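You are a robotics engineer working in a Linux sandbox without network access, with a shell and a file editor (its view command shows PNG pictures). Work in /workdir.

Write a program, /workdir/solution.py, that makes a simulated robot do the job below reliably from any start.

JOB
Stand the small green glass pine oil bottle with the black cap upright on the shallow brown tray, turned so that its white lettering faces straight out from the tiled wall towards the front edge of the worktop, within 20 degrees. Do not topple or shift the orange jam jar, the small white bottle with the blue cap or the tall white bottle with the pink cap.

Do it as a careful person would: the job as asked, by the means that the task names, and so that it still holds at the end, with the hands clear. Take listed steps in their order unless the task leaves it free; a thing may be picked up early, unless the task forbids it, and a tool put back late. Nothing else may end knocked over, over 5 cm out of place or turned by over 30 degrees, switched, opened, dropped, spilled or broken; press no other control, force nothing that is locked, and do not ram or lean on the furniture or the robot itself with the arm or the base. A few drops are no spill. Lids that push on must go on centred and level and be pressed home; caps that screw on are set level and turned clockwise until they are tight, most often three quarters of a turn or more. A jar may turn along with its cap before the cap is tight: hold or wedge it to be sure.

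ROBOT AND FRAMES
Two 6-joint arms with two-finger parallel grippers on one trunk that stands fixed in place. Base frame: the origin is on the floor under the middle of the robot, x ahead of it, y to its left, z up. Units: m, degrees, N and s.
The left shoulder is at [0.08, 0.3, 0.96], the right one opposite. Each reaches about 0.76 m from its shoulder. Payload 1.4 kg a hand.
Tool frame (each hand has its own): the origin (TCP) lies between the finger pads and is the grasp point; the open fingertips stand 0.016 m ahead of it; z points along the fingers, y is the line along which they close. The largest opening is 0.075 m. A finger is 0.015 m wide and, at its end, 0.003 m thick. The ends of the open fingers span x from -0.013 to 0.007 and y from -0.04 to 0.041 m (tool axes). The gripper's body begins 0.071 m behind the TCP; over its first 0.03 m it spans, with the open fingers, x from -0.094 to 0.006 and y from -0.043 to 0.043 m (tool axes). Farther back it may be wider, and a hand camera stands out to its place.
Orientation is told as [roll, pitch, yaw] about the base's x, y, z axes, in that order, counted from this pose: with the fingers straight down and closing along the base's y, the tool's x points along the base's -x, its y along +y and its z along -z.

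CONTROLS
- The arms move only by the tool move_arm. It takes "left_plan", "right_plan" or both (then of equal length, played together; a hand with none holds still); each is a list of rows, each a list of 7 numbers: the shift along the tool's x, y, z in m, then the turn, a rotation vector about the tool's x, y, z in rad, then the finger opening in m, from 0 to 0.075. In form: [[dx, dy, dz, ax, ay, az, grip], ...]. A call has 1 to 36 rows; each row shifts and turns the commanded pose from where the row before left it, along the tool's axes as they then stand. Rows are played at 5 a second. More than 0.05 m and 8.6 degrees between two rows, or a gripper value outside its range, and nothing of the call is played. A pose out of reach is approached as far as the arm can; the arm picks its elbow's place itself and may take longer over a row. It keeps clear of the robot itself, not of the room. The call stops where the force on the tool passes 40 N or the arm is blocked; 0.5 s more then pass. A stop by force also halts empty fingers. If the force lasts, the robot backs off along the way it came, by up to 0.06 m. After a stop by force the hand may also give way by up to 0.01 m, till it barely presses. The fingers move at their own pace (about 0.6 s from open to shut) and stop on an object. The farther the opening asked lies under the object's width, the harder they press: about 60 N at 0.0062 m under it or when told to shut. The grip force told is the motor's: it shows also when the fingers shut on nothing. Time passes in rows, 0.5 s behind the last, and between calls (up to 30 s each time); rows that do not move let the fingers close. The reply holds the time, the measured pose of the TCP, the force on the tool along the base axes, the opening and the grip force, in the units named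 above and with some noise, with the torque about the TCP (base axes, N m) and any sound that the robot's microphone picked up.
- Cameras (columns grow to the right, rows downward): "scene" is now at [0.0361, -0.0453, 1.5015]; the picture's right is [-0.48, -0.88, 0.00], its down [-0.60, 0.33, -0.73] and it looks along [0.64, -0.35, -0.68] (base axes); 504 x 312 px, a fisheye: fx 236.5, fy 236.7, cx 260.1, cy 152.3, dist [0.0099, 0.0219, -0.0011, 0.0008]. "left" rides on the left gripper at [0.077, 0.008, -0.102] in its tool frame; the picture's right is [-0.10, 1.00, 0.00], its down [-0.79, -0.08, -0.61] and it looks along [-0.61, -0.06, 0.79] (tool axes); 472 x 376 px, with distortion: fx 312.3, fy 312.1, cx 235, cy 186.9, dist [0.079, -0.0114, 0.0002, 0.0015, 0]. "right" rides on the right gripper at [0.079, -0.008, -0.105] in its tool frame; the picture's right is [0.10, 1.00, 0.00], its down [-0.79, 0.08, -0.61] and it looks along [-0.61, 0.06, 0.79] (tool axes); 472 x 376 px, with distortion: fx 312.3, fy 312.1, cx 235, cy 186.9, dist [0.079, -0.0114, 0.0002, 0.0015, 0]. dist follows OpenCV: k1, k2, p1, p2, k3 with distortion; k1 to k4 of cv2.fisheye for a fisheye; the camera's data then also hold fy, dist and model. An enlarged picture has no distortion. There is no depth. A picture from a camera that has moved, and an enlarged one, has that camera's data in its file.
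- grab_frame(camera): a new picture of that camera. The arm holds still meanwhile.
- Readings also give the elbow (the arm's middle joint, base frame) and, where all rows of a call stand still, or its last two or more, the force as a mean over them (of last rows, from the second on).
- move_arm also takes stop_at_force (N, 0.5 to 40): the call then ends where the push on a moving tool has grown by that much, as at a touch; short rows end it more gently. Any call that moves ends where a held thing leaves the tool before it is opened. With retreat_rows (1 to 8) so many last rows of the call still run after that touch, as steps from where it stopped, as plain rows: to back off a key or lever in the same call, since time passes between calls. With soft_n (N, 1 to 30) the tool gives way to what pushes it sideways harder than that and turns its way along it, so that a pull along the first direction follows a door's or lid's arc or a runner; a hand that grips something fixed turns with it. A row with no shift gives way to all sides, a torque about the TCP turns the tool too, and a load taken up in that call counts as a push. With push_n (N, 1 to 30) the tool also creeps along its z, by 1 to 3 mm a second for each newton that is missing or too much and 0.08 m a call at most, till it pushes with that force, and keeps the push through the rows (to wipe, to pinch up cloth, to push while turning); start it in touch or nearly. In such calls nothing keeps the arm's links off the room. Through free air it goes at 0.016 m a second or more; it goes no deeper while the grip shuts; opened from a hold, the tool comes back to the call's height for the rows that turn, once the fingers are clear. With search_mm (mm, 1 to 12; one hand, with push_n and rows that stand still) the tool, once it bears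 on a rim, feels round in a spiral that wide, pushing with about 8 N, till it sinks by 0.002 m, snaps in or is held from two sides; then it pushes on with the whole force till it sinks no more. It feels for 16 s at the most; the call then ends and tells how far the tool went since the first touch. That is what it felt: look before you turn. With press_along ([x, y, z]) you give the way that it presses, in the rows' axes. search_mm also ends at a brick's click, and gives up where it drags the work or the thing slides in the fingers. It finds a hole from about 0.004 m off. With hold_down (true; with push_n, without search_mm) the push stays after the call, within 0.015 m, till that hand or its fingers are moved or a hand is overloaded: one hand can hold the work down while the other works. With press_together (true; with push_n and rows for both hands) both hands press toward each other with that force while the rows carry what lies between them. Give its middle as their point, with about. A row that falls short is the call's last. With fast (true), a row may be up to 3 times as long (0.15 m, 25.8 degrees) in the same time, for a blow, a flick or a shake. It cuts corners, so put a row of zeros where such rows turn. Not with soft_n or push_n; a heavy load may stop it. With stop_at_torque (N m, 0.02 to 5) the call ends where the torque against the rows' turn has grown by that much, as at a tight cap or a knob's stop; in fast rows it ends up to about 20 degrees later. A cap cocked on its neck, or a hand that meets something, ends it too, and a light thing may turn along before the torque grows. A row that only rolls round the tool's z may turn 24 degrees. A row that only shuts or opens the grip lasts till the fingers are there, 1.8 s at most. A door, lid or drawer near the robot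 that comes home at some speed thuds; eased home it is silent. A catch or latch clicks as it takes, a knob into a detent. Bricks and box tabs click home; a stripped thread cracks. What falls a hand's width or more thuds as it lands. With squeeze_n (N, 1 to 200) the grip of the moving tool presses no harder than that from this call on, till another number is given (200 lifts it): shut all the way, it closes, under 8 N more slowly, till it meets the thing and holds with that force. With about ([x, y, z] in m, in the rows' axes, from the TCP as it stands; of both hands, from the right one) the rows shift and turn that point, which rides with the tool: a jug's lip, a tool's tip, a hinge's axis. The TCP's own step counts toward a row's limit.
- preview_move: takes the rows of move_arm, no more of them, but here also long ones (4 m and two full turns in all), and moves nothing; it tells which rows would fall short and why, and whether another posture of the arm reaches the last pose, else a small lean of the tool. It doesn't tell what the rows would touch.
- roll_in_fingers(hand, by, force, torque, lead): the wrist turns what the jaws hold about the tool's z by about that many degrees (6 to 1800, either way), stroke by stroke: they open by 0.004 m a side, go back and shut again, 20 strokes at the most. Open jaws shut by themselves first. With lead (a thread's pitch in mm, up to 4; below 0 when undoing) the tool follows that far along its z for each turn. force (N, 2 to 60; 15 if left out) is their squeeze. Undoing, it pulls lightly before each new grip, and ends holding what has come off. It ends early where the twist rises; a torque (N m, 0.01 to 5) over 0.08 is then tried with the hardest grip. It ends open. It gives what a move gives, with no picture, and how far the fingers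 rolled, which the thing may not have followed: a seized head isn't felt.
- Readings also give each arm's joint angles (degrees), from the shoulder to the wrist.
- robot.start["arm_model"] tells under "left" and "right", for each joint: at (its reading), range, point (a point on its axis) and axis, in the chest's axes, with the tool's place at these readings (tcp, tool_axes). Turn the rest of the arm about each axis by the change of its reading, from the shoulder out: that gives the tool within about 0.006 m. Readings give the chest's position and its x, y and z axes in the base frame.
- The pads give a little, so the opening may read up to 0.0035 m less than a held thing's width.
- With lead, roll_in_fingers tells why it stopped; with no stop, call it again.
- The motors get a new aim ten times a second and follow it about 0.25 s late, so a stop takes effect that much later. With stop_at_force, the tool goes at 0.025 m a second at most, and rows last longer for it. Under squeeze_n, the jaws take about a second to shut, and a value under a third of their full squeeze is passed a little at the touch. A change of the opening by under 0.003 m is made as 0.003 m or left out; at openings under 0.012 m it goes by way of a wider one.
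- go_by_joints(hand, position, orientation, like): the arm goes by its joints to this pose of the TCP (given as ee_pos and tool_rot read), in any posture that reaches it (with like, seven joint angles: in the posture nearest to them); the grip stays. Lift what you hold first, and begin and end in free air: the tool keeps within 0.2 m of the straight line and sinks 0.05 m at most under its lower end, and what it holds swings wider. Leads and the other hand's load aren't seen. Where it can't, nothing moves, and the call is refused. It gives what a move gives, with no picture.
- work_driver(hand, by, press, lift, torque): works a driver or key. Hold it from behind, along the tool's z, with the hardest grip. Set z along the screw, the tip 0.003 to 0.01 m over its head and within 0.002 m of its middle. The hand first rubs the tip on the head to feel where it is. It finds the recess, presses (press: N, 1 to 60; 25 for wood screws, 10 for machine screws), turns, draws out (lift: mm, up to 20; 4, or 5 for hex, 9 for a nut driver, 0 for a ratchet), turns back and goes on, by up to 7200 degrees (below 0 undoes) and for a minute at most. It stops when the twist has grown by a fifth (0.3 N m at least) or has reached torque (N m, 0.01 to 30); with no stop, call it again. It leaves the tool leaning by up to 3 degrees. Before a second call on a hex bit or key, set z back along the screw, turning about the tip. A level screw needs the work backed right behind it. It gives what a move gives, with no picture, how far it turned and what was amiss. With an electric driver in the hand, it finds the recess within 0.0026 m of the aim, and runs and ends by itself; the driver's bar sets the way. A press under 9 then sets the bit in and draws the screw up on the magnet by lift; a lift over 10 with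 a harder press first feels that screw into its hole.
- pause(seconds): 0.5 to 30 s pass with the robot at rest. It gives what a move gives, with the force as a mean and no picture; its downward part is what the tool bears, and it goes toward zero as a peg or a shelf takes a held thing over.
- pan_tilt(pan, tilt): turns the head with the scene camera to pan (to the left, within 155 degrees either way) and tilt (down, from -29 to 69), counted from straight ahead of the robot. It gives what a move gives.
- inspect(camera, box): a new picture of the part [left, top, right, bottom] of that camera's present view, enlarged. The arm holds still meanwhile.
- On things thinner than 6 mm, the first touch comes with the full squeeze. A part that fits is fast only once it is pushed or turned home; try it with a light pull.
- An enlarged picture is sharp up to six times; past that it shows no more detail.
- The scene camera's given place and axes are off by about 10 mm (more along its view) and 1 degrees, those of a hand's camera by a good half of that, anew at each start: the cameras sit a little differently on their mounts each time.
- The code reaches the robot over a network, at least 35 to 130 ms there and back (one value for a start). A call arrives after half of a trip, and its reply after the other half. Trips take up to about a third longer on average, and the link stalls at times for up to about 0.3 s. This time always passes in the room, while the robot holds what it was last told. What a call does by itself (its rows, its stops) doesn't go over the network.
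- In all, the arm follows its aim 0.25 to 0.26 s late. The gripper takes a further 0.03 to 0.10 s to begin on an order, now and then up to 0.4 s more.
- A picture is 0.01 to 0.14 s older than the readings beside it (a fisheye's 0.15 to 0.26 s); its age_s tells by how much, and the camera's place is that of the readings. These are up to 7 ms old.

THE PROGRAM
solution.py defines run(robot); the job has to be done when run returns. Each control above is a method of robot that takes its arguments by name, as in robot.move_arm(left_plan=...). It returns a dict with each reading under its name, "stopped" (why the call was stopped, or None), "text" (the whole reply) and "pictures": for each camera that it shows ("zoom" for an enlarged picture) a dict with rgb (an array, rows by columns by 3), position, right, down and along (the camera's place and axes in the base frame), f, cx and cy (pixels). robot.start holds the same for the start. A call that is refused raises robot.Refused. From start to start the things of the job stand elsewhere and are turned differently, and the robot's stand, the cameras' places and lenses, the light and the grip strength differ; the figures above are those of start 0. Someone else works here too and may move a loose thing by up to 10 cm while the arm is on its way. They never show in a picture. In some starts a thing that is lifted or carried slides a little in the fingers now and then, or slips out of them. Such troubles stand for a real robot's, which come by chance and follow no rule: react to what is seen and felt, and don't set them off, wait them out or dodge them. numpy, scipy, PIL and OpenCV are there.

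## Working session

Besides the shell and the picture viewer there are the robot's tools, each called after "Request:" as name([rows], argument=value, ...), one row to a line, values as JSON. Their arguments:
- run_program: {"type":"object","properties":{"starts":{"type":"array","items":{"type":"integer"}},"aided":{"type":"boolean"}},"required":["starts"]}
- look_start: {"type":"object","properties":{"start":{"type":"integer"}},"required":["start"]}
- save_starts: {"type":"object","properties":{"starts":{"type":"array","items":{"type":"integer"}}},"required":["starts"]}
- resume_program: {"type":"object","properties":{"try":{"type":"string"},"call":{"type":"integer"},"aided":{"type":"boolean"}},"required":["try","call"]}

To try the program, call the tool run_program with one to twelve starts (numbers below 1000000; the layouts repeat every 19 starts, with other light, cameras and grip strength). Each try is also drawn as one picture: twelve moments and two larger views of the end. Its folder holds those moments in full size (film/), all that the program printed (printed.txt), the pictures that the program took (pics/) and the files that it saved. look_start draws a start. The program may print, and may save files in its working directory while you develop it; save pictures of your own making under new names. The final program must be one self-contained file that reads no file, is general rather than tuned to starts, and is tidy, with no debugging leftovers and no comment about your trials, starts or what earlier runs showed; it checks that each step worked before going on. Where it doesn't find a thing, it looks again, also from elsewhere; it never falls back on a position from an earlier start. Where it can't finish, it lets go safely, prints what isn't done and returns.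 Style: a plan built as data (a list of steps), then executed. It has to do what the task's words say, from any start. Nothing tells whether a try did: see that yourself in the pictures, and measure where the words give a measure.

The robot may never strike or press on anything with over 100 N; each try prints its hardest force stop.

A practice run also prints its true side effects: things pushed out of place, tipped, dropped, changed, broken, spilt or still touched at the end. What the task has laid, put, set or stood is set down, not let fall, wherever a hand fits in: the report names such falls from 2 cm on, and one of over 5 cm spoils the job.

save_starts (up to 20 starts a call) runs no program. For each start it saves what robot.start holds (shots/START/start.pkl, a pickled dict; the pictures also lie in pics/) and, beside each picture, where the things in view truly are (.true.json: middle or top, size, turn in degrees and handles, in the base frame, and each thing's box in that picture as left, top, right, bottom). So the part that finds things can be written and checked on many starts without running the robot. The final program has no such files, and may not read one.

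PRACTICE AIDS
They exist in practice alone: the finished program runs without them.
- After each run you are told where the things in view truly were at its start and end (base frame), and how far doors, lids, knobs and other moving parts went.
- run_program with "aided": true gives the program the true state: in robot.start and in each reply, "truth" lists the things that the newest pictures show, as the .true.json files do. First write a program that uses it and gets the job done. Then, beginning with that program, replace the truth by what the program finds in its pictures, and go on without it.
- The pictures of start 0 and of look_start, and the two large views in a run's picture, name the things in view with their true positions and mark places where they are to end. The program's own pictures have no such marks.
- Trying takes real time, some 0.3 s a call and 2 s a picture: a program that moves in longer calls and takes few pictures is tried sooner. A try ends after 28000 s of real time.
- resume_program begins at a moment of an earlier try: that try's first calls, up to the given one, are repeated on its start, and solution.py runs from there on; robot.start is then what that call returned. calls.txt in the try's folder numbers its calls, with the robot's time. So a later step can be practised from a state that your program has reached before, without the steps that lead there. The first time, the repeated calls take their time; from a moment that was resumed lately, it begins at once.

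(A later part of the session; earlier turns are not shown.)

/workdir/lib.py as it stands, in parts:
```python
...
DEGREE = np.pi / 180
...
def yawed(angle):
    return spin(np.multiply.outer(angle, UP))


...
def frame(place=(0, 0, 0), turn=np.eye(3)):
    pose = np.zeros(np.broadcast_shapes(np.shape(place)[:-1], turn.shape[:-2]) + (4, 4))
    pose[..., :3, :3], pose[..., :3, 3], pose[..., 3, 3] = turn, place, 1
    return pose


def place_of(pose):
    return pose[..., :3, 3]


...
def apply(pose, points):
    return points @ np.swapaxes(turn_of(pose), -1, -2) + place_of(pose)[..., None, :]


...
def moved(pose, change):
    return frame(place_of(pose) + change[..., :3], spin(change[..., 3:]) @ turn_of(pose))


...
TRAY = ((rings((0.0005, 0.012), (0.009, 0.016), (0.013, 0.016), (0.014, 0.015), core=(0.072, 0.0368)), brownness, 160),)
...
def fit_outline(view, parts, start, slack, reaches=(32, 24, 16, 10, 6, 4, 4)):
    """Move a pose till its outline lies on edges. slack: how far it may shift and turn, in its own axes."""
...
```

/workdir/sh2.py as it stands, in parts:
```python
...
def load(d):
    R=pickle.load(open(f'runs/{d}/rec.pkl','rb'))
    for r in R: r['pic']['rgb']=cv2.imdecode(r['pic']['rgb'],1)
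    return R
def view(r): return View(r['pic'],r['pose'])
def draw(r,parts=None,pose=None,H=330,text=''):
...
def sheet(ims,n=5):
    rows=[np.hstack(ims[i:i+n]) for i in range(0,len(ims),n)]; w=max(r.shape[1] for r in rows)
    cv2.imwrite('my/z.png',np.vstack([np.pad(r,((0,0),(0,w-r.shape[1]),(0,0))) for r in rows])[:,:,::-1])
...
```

View /workdir/my/z.png

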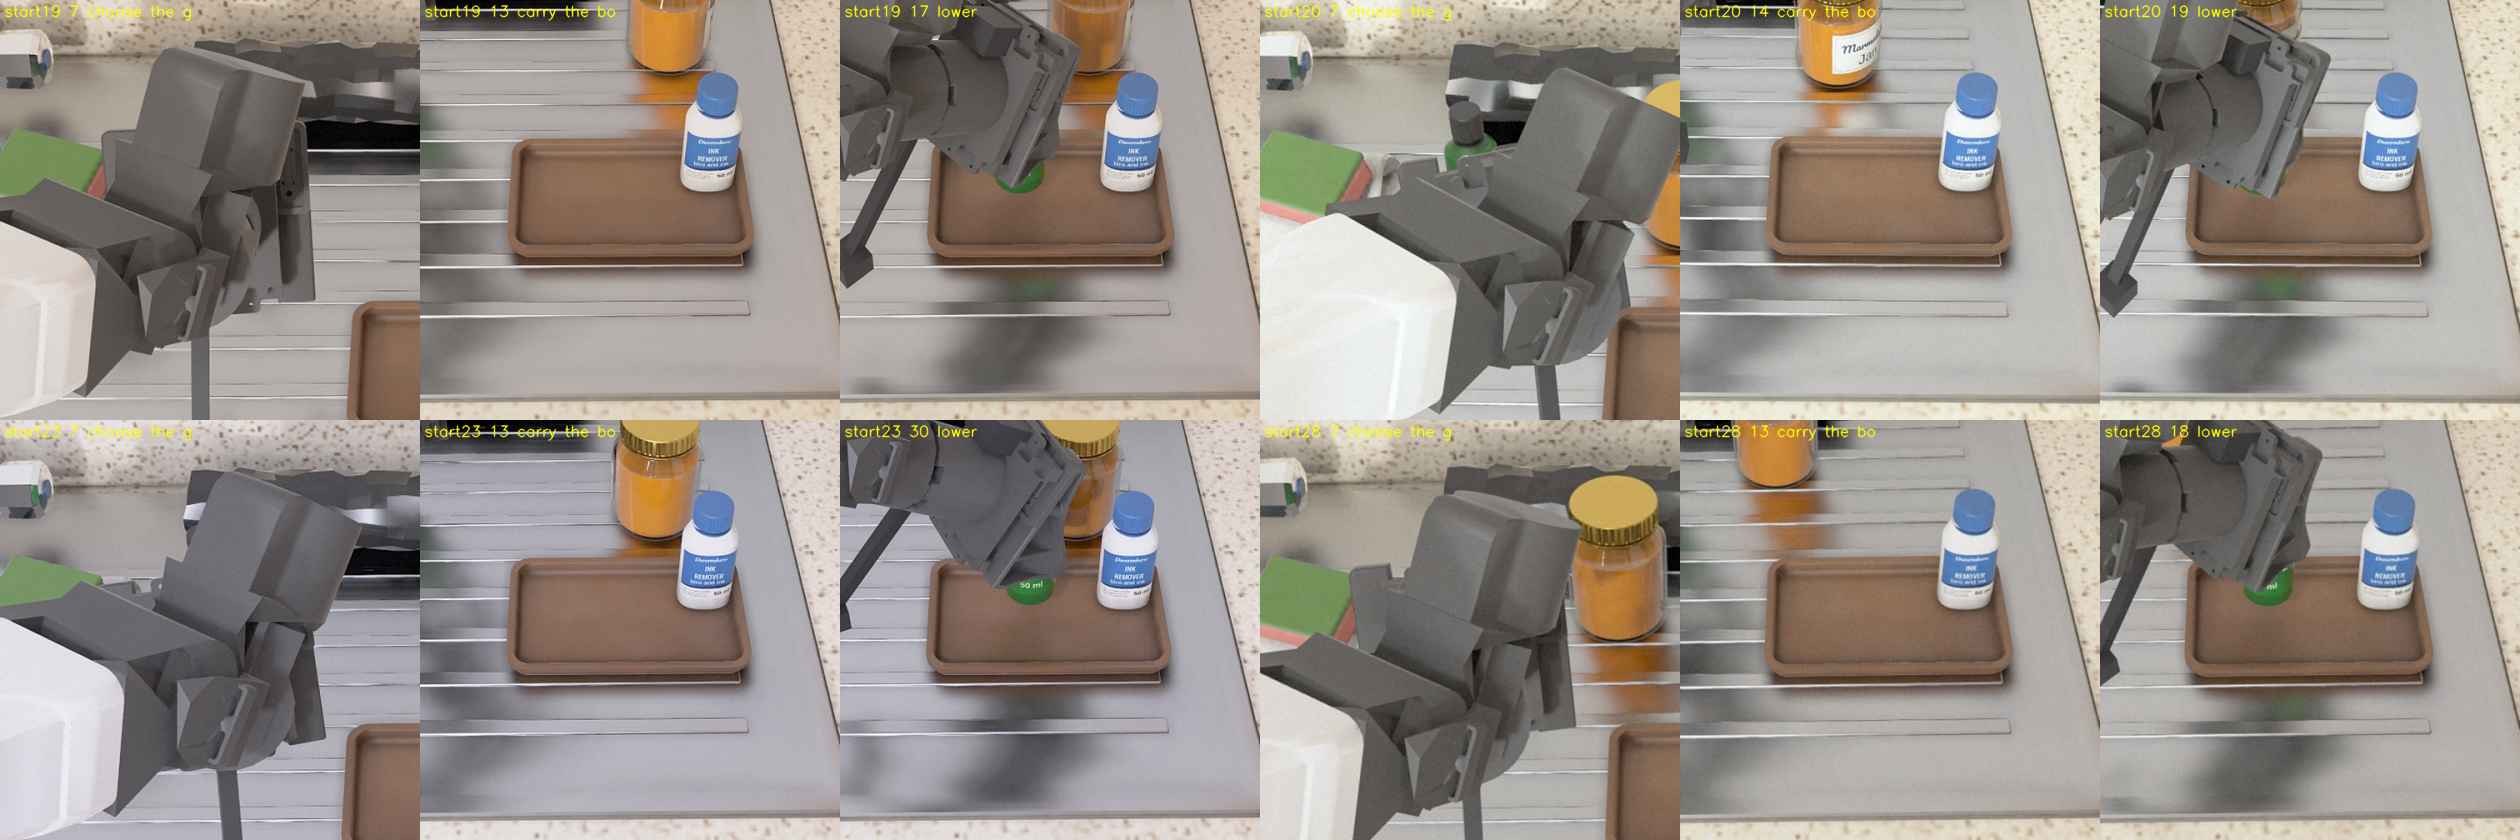

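```bash
cd /workdir && cat > t19.py <<'E'
from sh2 import *
import re
ims=[]
for d in ('015_start19','015_start20','015_start28'):
    R=load(d); L=open(f'runs/{d}/log.txt').read(); m=re.search(r'tray (\[.*?\]) (\S+)',L); tray=frame(np.array(eval(m[1]))/1000,yawed(float(m[2])*DEGREE))
    ks=[k for k,r in enumerate(R) if r['cam']!='scene' and r['step'][:5] in('carry','lower')][-3:]+[4]
    for k in ks: ims.append(draw(R[k],TRAY,tray,H=400,text=f"{d[-7:]} {k} {R[k]['step'][:12]}"))
sheet(ims,4)
E
python t19.py; grep -h -A4 '== hover' runs/015_start{19,20,21,22,23,27,28}/log.txt runs/010_start*/log.txt -A6 | grep learn | cut -c1-45 | tr '\n' ' '
```

```text
   learn [8, -11, 0] [0.8, 3.9, -0.0] left ([    learn [-14, -3, 9] [-0.0, 1.7, -0.0] left     learn [-22, -5, 0] [-0.5, 4.6, -0.0] left     learn [-12, 0, 1] [0.1, 3.3, -0.0] left ([    learn [-21, 6, 5] [1.6, 3.0, -0.0] left ([    learn [-10, 6, 0] [3.1, 3.4, 0.0] left ([-    learn [-6, 1, 1] [-0.5, 3.6, -0.0] left ([    learn [-10, 2, 7] [1.3, 4.1, -0.0] left ([    learn [-12, 0, 2] [-0.5, 3.6, -0.0] left (    learn [-15, 20, 10] [0.6, 5.0, -0.0] left     learn [-9, 2, 0] [0.1, 2.5, 0.0] left ([-8    learn [-3, -4, 0] [0.3, 3.6, -0.0] left ([    learn [-3, -3, 0] [0.3, 3.1, -0.0] left ([    learn [-4, -3, 0] [0.3, 3.7, -0.0] left ([    learn [-3, -3, 0] [0.3, 3.8, -0.0] left ([    learn [5, -13, 5] [-0.3, 2.7, 0.0] left ([    learn [9, -11, 3] [-0.8, 4.0, 0.0] left ([    learn [6, -9, 2] [-0.4, 3.6, -0.0] left ([    learn [8, -6, 1] [-0.0, 5.3, 0.0] left ([0    learn [-7, 7, 3] [0.7, 4.4, -0.0] left ([-    learn [5, -7, 1] [0.1, 3.6, -0.0] left ([0 
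```

View /workdir/my/z.png

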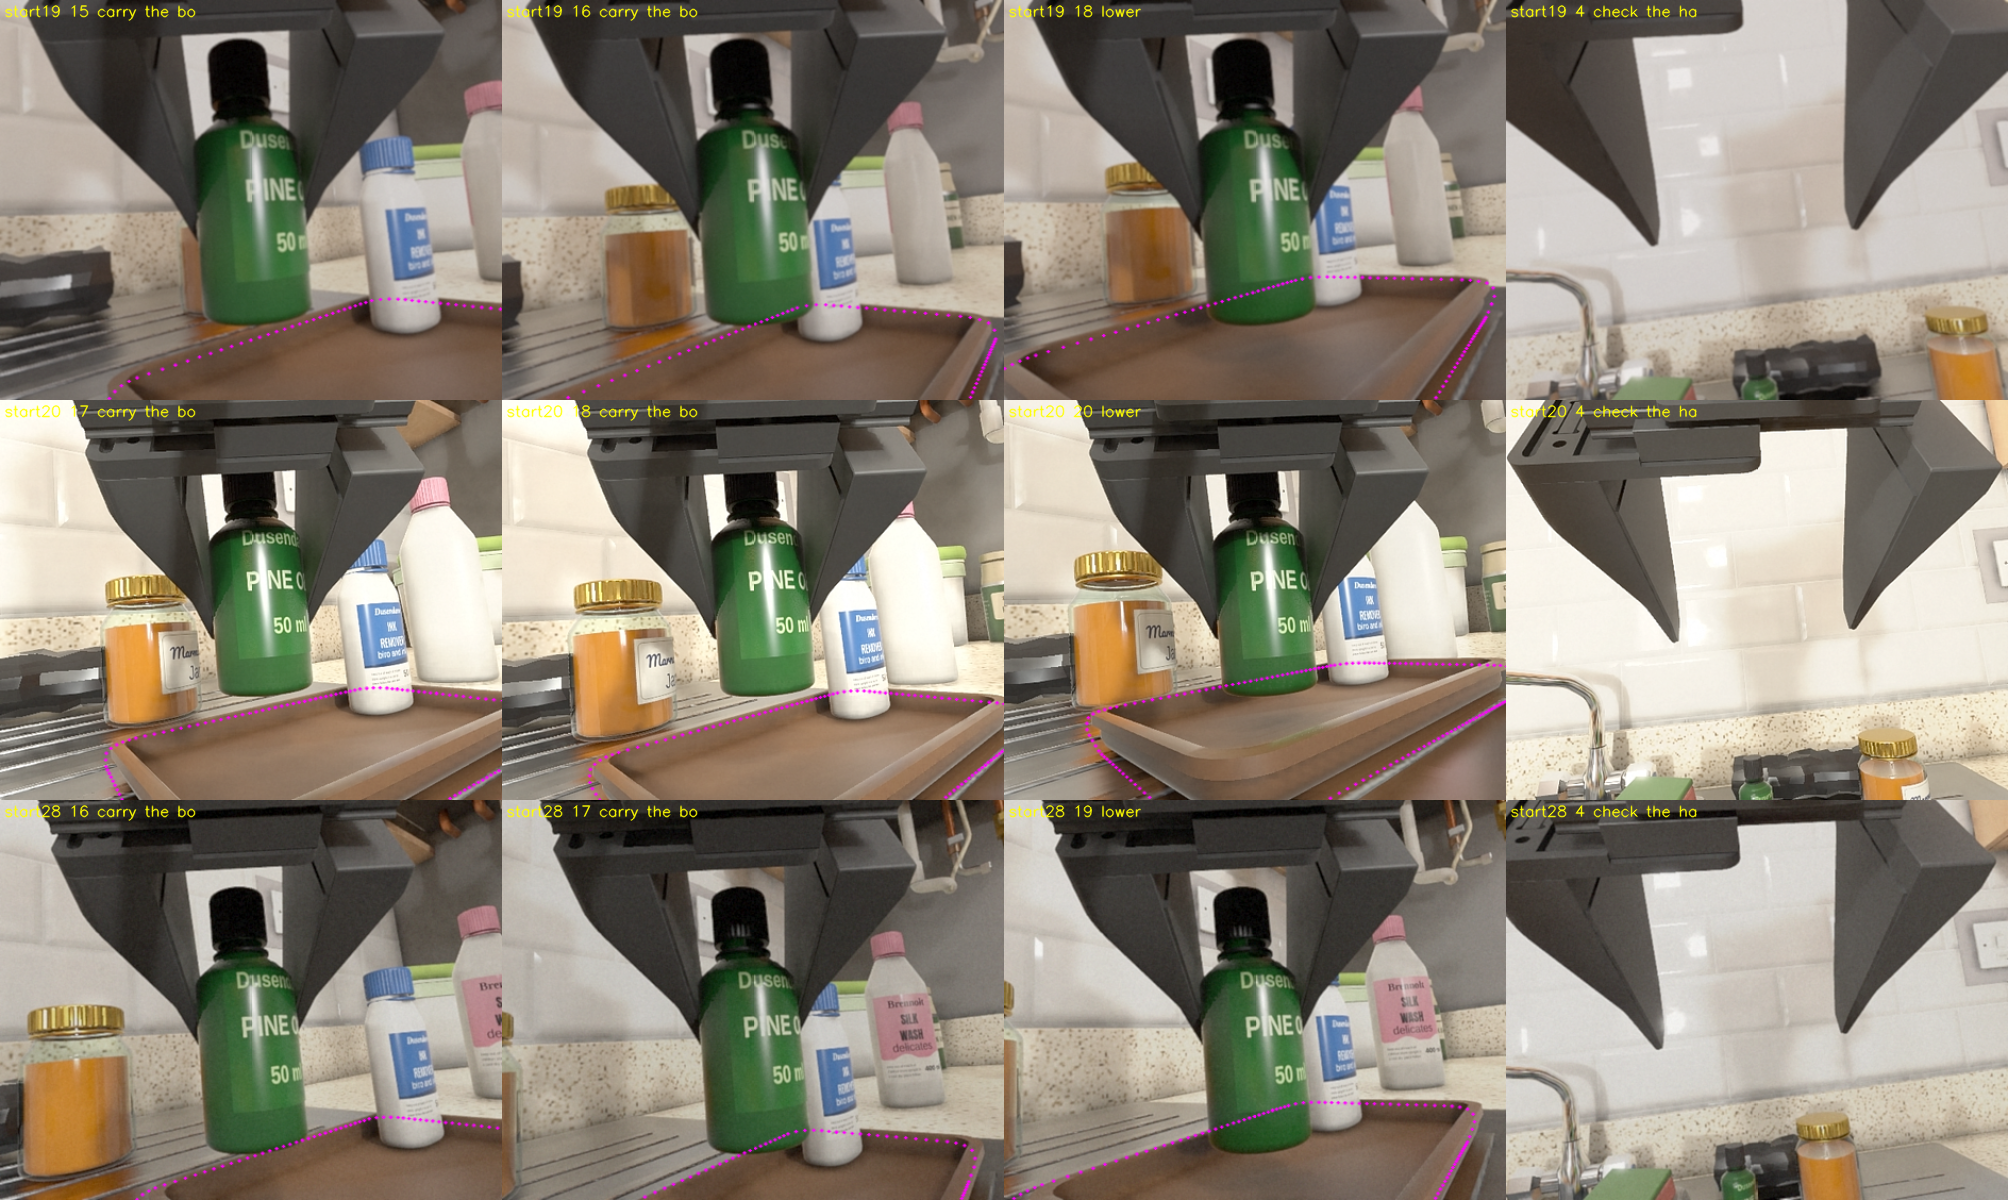

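```bash
cd /workdir && cat > t20.py <<'E'
from sh2 import *
import re,glob,time
rng=np.random.default_rng(1)
for d in sorted(glob.glob('runs/015_start*')):
    d=d[5:]; R=load(d); L=open(f'runs/{d}/log.txt').read(); m=re.findall(r'tray (\[.*?\]) (\S+)',L)[-2]; tray=frame(np.array(eval(m[0]))/1000,yawed(float(m[1])*DEGREE))
    ks=[k for k,r in enumerate(R) if r['cam']!='scene' and r['step'][:5] in('carry','lower')][-2:]
    for k in ks:
        r=R[k]; v=view(r); b=r['fits'][0][2][0]; true=np.array(r['truth']['pine oil bottle']['centre'])-[.52,-.04,.914+.045]
        o=[f"prior {((place_of(b)-place_of(tray)-true)*1000).round()}"]; t0=time.time()
        for off in ((0,0),(.025,0),(-.025,0),(0,.025),(0,-.025)):
            p=moved(tray,np.r_[off,0,0,0,0])
            fits=[fit_outline(v,TRAY,moved(p,np.r_[x,0,0,0,0]),(.02,.02,.004,.02,.02,.03)) for x in ((0,0),(.02,0),(-.02,0),(0,.02),(0,-.02))]
            f=max(fits,key=lambda f:f.quality)
            e=apply(tray@inv(f.pose),place_of(b))[0]-place_of(tray)-true
            o.append(f"{(e*1000).round().astype(int).tolist()} {f.quality:.2f}")
        print(d[-2:],r['step'][:5],*o,round((time.time()-t0)/5,1))
E
python t20.py
```

```text
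19 carry prior [ 2. -1.  3.] [-14, 11, 4] 0.26 [-14, 15, 4] 0.25 [7, -6, -1] 0.17 [-14, 11, 4] 0.25 [-15, 19, 5] 0.26 0.5
19 lower prior [ 2. -1.  4.] [6, 4, 1] 0.25 [6, 4, 1] 0.25 [6, 4, 1] 0.25 [7, -3, 0] 0.22 [6, 9, 1] 0.25 0.5
20 carry prior [ 6. -4.  3.] [-7, 7, 3] 0.39 [-8, 15, 4] 0.39 [11, -8, -1] 0.32 [11, -9, -1] 0.32 [-8, 15, 4] 0.39 0.5
20 lower prior [ 6. -5.  2.] [-15, -4, 3] 0.34 [-19, 28, 4] 0.36 [11, -7, 0] 0.31 [11, -9, 0] 0.31 [-19, 28, 4] 0.36 0.6
21 carry prior [ 1. -4.  6.] [8, -1, -1] 0.27 [8, -1, 0] 0.26 [8, -1, -1] 0.27 [8, -1, 0] 0.27 [8, -1, -1] 0.27 0.5
21 lower prior [ 2. -5.  6.] [7, 7, 1] 0.29 [-13, 18, 4] 0.34 [7, 7, 1] 0.29 [7, 7, 1] 0.29 [-13, 18, 4] 0.34 0.5
22 carry prior [ 5. -4.  3.] [-15, 14, 6] 0.23 [-14, 10, 5] 0.23 [5, 5, 2] 0.15 [9, -3, 0] 0.14 [-15, 15, 6] 0.23 0.6
22 lower prior [ 4. -4.  3.] [-1, 10, 3] 0.24 [-1, 11, 3] 0.24 [9, 9, 1] 0.20 [9, 2, 1] 0.19 [-7, 11, 3] 0.26 0.6
23 carry prior [-1. -3.  0.] [1, -3, 0] 0.29 [1, -3, 0] 0.28 [1, -3, 0] 0.29 [1, -4, 0] 0.28 [1, -3, 0] 0.29 0.6
23 lower prior [-1. -2. -0.] [1, -5, 0] 0.29 [1, -5, 0] 0.29 [1, 6, 0] 0.29 [1, -6, -1] 0.28 [1, -4, 0] 0.30 0.6
27 carry prior [-0. -4.  2.] [-13, 15, 4] 0.27 [-14, 15, 4] 0.27 [10, -3, -3] 0.20 [10, -4, -3] 0.20 [-15, 26, 6] 0.28 0.7
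27 lower prior [-1. -5.  2.] [9, 9, -1] 0.27 [-18, 13, 3] 0.29 [9, 9, -1] 0.27 [10, -11, -3] 0.23 [-18, 13, 3] 0.29 0.6
28 carry prior [-3. -6.  3.] [-4, 10, 3] 0.23 [-13, 20, 6] 0.24 [-3, 5, 2] 0.23 [-3, 4, 2] 0.22 [-4, 13, 3] 0.24 0.7
28 lower prior [-3. -6.  3.] [-15, 12, 4] 0.27 [-15, 12, 4] 0.27 [7, 4, 0] 0.24 [-5, -1, 2] 0.24 [-15, 12, 4] 0.27 0.6
```

```bash
cd /workdir && ls runs | tr '\n' ' '; echo; ls runs/006_start3; for d in runs/00[678]_start*; do f=$d/log.txt; [ -f $f ] || f=$d/printed.txt; echo $d $(grep -o "tilt'\?:\? [0-9]*" $f | awk '{print $2}' | uniq | head -14 | tr '\n' ' '); done
```

```text
002_start1 003_start0 004_start0 005_start0 005_start1 006_start10 006_start11 006_start12 006_start13 006_start2 006_start3 006_start4 006_start5 006_start6 006_start7 006_start8 006_start9 007_start11 007_start12 007_start3 007_start9 008_start1 008_start11 008_start14 008_start17 008_start18 008_start5 009_start18 009_start5 010_start1 010_start11 010_start14 010_start16 010_start17 010_start5 010_start8 010_start9 011_start11 012_start11 013_start0 014_start0 015_start11 015_start19 015_start20 015_start21 015_start22 015_start23 015_start27 015_start28 016_start11 
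calls.txt
film
film.png
log.pkl
log.txt
pics
printed.txt
solution.py
runs/006_start10
runs/006_start11
runs/006_start12
runs/006_start13
runs/006_start2
runs/006_start3
runs/006_start4
runs/006_start5
runs/006_start6
runs/006_start7
runs/006_start8
runs/006_start9
runs/007_start11
runs/007_start12
runs/007_start3
runs/007_start9
runs/008_start1
runs/008_start11
runs/008_start14
runs/008_start17
runs/008_start18
runs/008_start5
```

```bash
cd /workdir && grep -c . runs/007_start3/log.txt; tail -22 runs/007_start3/log.txt | cut -c1-220; grep -il 'left the tool' runs/00*/log.txt runs/00*/printed.txt | tr '\n' ' '
```

```text
11
go [0.4  0.22 1.1 ] err [-1.9  1.2 -6. ] [ 0.3  1.4 -0.3] F [0.8, 1.6, -1.5] w 0.075 0.0  ([0.68, 0.15, 0.959], -40.0, 0, [282.0, -71.0, -135.0]) 5.0
go [0.5  0.15 1.05] err [-0.3  1.5  3.8] [-0.3 -0.  -0.2] F [-0.7, 0.4, 0.3] w 0.075 0.1  ([0.68, 0.15, 0.959], -40.0, 0, [180.0, -2.0, -95.0]) 8.1
go [0.58  0.141 0.997] err [-3.8 -0.2 -0.1] [ 0.1  0.3 -0. ] F [-4.5, 1.1, -1.5] w 0.075 0.1  ([0.68, 0.15, 0.959], -40.0, 0, [103.0, 9.0, -38.0]) 10.8
go [0.63  0.146 0.977] err [-2.2 -1.8  3.6] [-0.2 -0.4  0.1] F [-5.9, 1.2, -1.3] w 0.075 0.0  ([0.68, 0.15, 0.959], -40.0, 0, [52.0, 6.0, -22.0]) 13.1
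go [0.68  0.15  0.967] err [-1.8 -1.8  6.2] [-0.4 -0.7  0.1] F [-7.2, 1.5, -1.6] w 0.075 0.0  ([0.68, 0.15, 0.959], -40.0, 0, [2.0, 2.0, -14.0]) 16.3
go [0.68  0.15  0.967] err [-0.8 -1.2  6. ] [-0.2 -0.7  0.3] F [-6.4, 1.9, 0.1] w 0.0363 6.2  ([0.68, 0.146, 0.959], -41.0, 0, [1.0, -3.0, -14.0]) 20.6
go [0.68  0.15  0.967] err [-0.4 -1.5  6.5] [-0.2 -0.6 -0. ] F [-5.5, 2.2, -0.1] w 0.0353 51.9  ([0.681, 0.145, 0.959], -41.0, 2, [1.0, -4.0, -15.0]) 22.3
go [0.66  0.15  1.047] err [ -1.4   1.9 -17.7] [ 0.7  2.5 -0.3] F [-3.6, 2.0, -3.8] w 0.0353 53.0  ([0.66, 0.152, 1.014], -41.0, 4, [1.0, 0.0, -15.0]) 26.3
go [0.59  0.08  1.047] err [ -2.3   1.9 -17.7] [0.8 2.7 0.3] F [6.4, -2.3, 0.5] w 0.035 50.4  ([0.59, 0.081, 1.01], -66.0, 5, [2.0, -1.0, -19.0]) 29.2
go [ 0.52  -0.005  1.047] err [13.3 13.4 -5.6] [0.3 1.1 4.4] F [-0.1, 0.5, 0.4] w 0.0 44.3 stopped in row 7 (left hand): the held thing left the tool; the commanded pose is now the measured one ([0.528, -0.016, 0.936], -
pa [ 0.52  -0.005  1.047] err [13.2 13.4 -5.5] [0.3 1.1 4.4] F [0.1, 0.2, -0.1] w 0.0 44.6  ([0.528, -0.016, 0.936], -35.0, 90, [-5.0, -24.0, -106.0]) 35.3
runs/006_start12/log.txt runs/006_start3/log.txt runs/007_start3/log.txt runs/008_start1/log.txt 
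```

```bash
cd /workdir && for f in runs/006_start*/log.txt runs/007_start*/log.txt runs/008_start*/log.txt; do echo "${f:5:11}: $(awk '/ w 0.0[23].* [345][0-9]\.[0-9] |left the/' $f | sed -E 's/.*(left the tool)?.*\(\[[^]]*\], ([-0-9.]+), ([0-9]+), \[([^]]*)\]\).*/t\3[\4]/' | sed 's/\.0//g; s/, /,/g' | head -9 | tr '\n' ' ' | cut -c1-220)"; done
```

```text
006_start10: t0[3,-3,-14] t3[2,-1,-15] t3[2,-0,-15] t3[1,-1,-15] t0[2,-1,-13] 
006_start11: 
006_start12: t0[2,-0,-14] t0[-4,0,-34] t0[-5,4,-34] t0[-5,5,-34] t6[-2,4,-33] 
006_start13: t2[-0,-1,-14] t4[0,0,-15] t4[2,4,-16] t5[4,6,-27] t6[5,3,-25] 
006_start2/: t4[1,-2,-18] t4[3,-3,-17] t2[3,-8,-16] 
006_start3/: t3[2,-4,-16] t5[1,-1,-17] t8[19,-1,-46] t9[21,-8,-48] t13[24,-11,-44] 
006_start4/: t0[2,1,-14] t4[1,2,-16] t3[1,2,-14] t2[1,2,-14] t1[2,2,-13] 
006_start5/: t2[1,1,-15] t4[0,4,-17] t4[1,6,-17] t3[4,8,-16] t0[4,8,-16] 
006_start6/: t0[1,-4,-13] t4[1,-2,-16] t4[2,-4,-16] t4[1,-5,-16] t1[2,-6,-14] 
006_start7/: t0[1,-1,-15] t4[1,1,-16] t4[2,4,-16] t4[4,5,-18] t0[5,4,-17] 
006_start8/: t0[1,-1,-13] t4[1,1,-15] t3[-1,-0,-14] t3[-2,-1,-14] t1[-2,-2,-13] 
006_start9/: t0[1,2,-14] t4[1,4,-16] t9[5,6,-34] t8[5,5,-35] t14[8,3,-34] 
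007_start11: 
007_start12: t0[1,-1,-13] t3[0,1,-15] t3[-1,1,-15] t3[-2,0,-15] t3[-3,1,-15] 
007_start3/: t2[1,-4,-15] t4[1,0,-15] t5[2,-1,-19] t90[-5,-24,-105] 
007_start9/: t0[0,2,-14] t1[-1,4,-25] t0[-1,6,-28] t1[-0,8,-28] t1[-0,8,-28] 
008_start1/: t1[-19,-6,19] t90[-75,2,-41] 
008_start11: t7[-72,7,27] t12[-121,29,-158] t17[-100,27,-167] t4[-20,-6,37] t2[-32,3,25] t12[-30,2,32] t45[-45,8,29] t5[-15,-2,95] t3[-28,4,28] 
008_start14: t1[-12,3,-4] t1[-15,7,-7] t1[-11,12,-5] t3[-11,12,-5] t4[-11,12,-5] t2[-12,20,-4] t2[-12,20,-5] t1[-10,22,-4] t2[-10,22,-5] 
008_start17: t0[-16,-1,17] t1[-17,1,15] t3[-14,10,16] t1[-16,11,16] t5[-14,16,17] t4[-15,16,16] t3[-15,17,17] t4[-14,17,17] t3[-13,18,17] 
008_start18: t1[-12,1,17] t2[-12,3,16] t2[-9,8,18] t1[-10,9,17] t1[-10,8,17] t2[-7,12,19] t1[-7,12,17] t1[-8,12,18] t1[-6,12,19] 
008_start5/: t1[-15,1,-2] t2[-15,3,-3] t3[-11,10,-1] t0[-11,11,-2] t2[-8,14,-0] t1[-8,15,-1] t1[-8,15,-2] t1[-7,17,-0] t1[-7,17,-1] 
```

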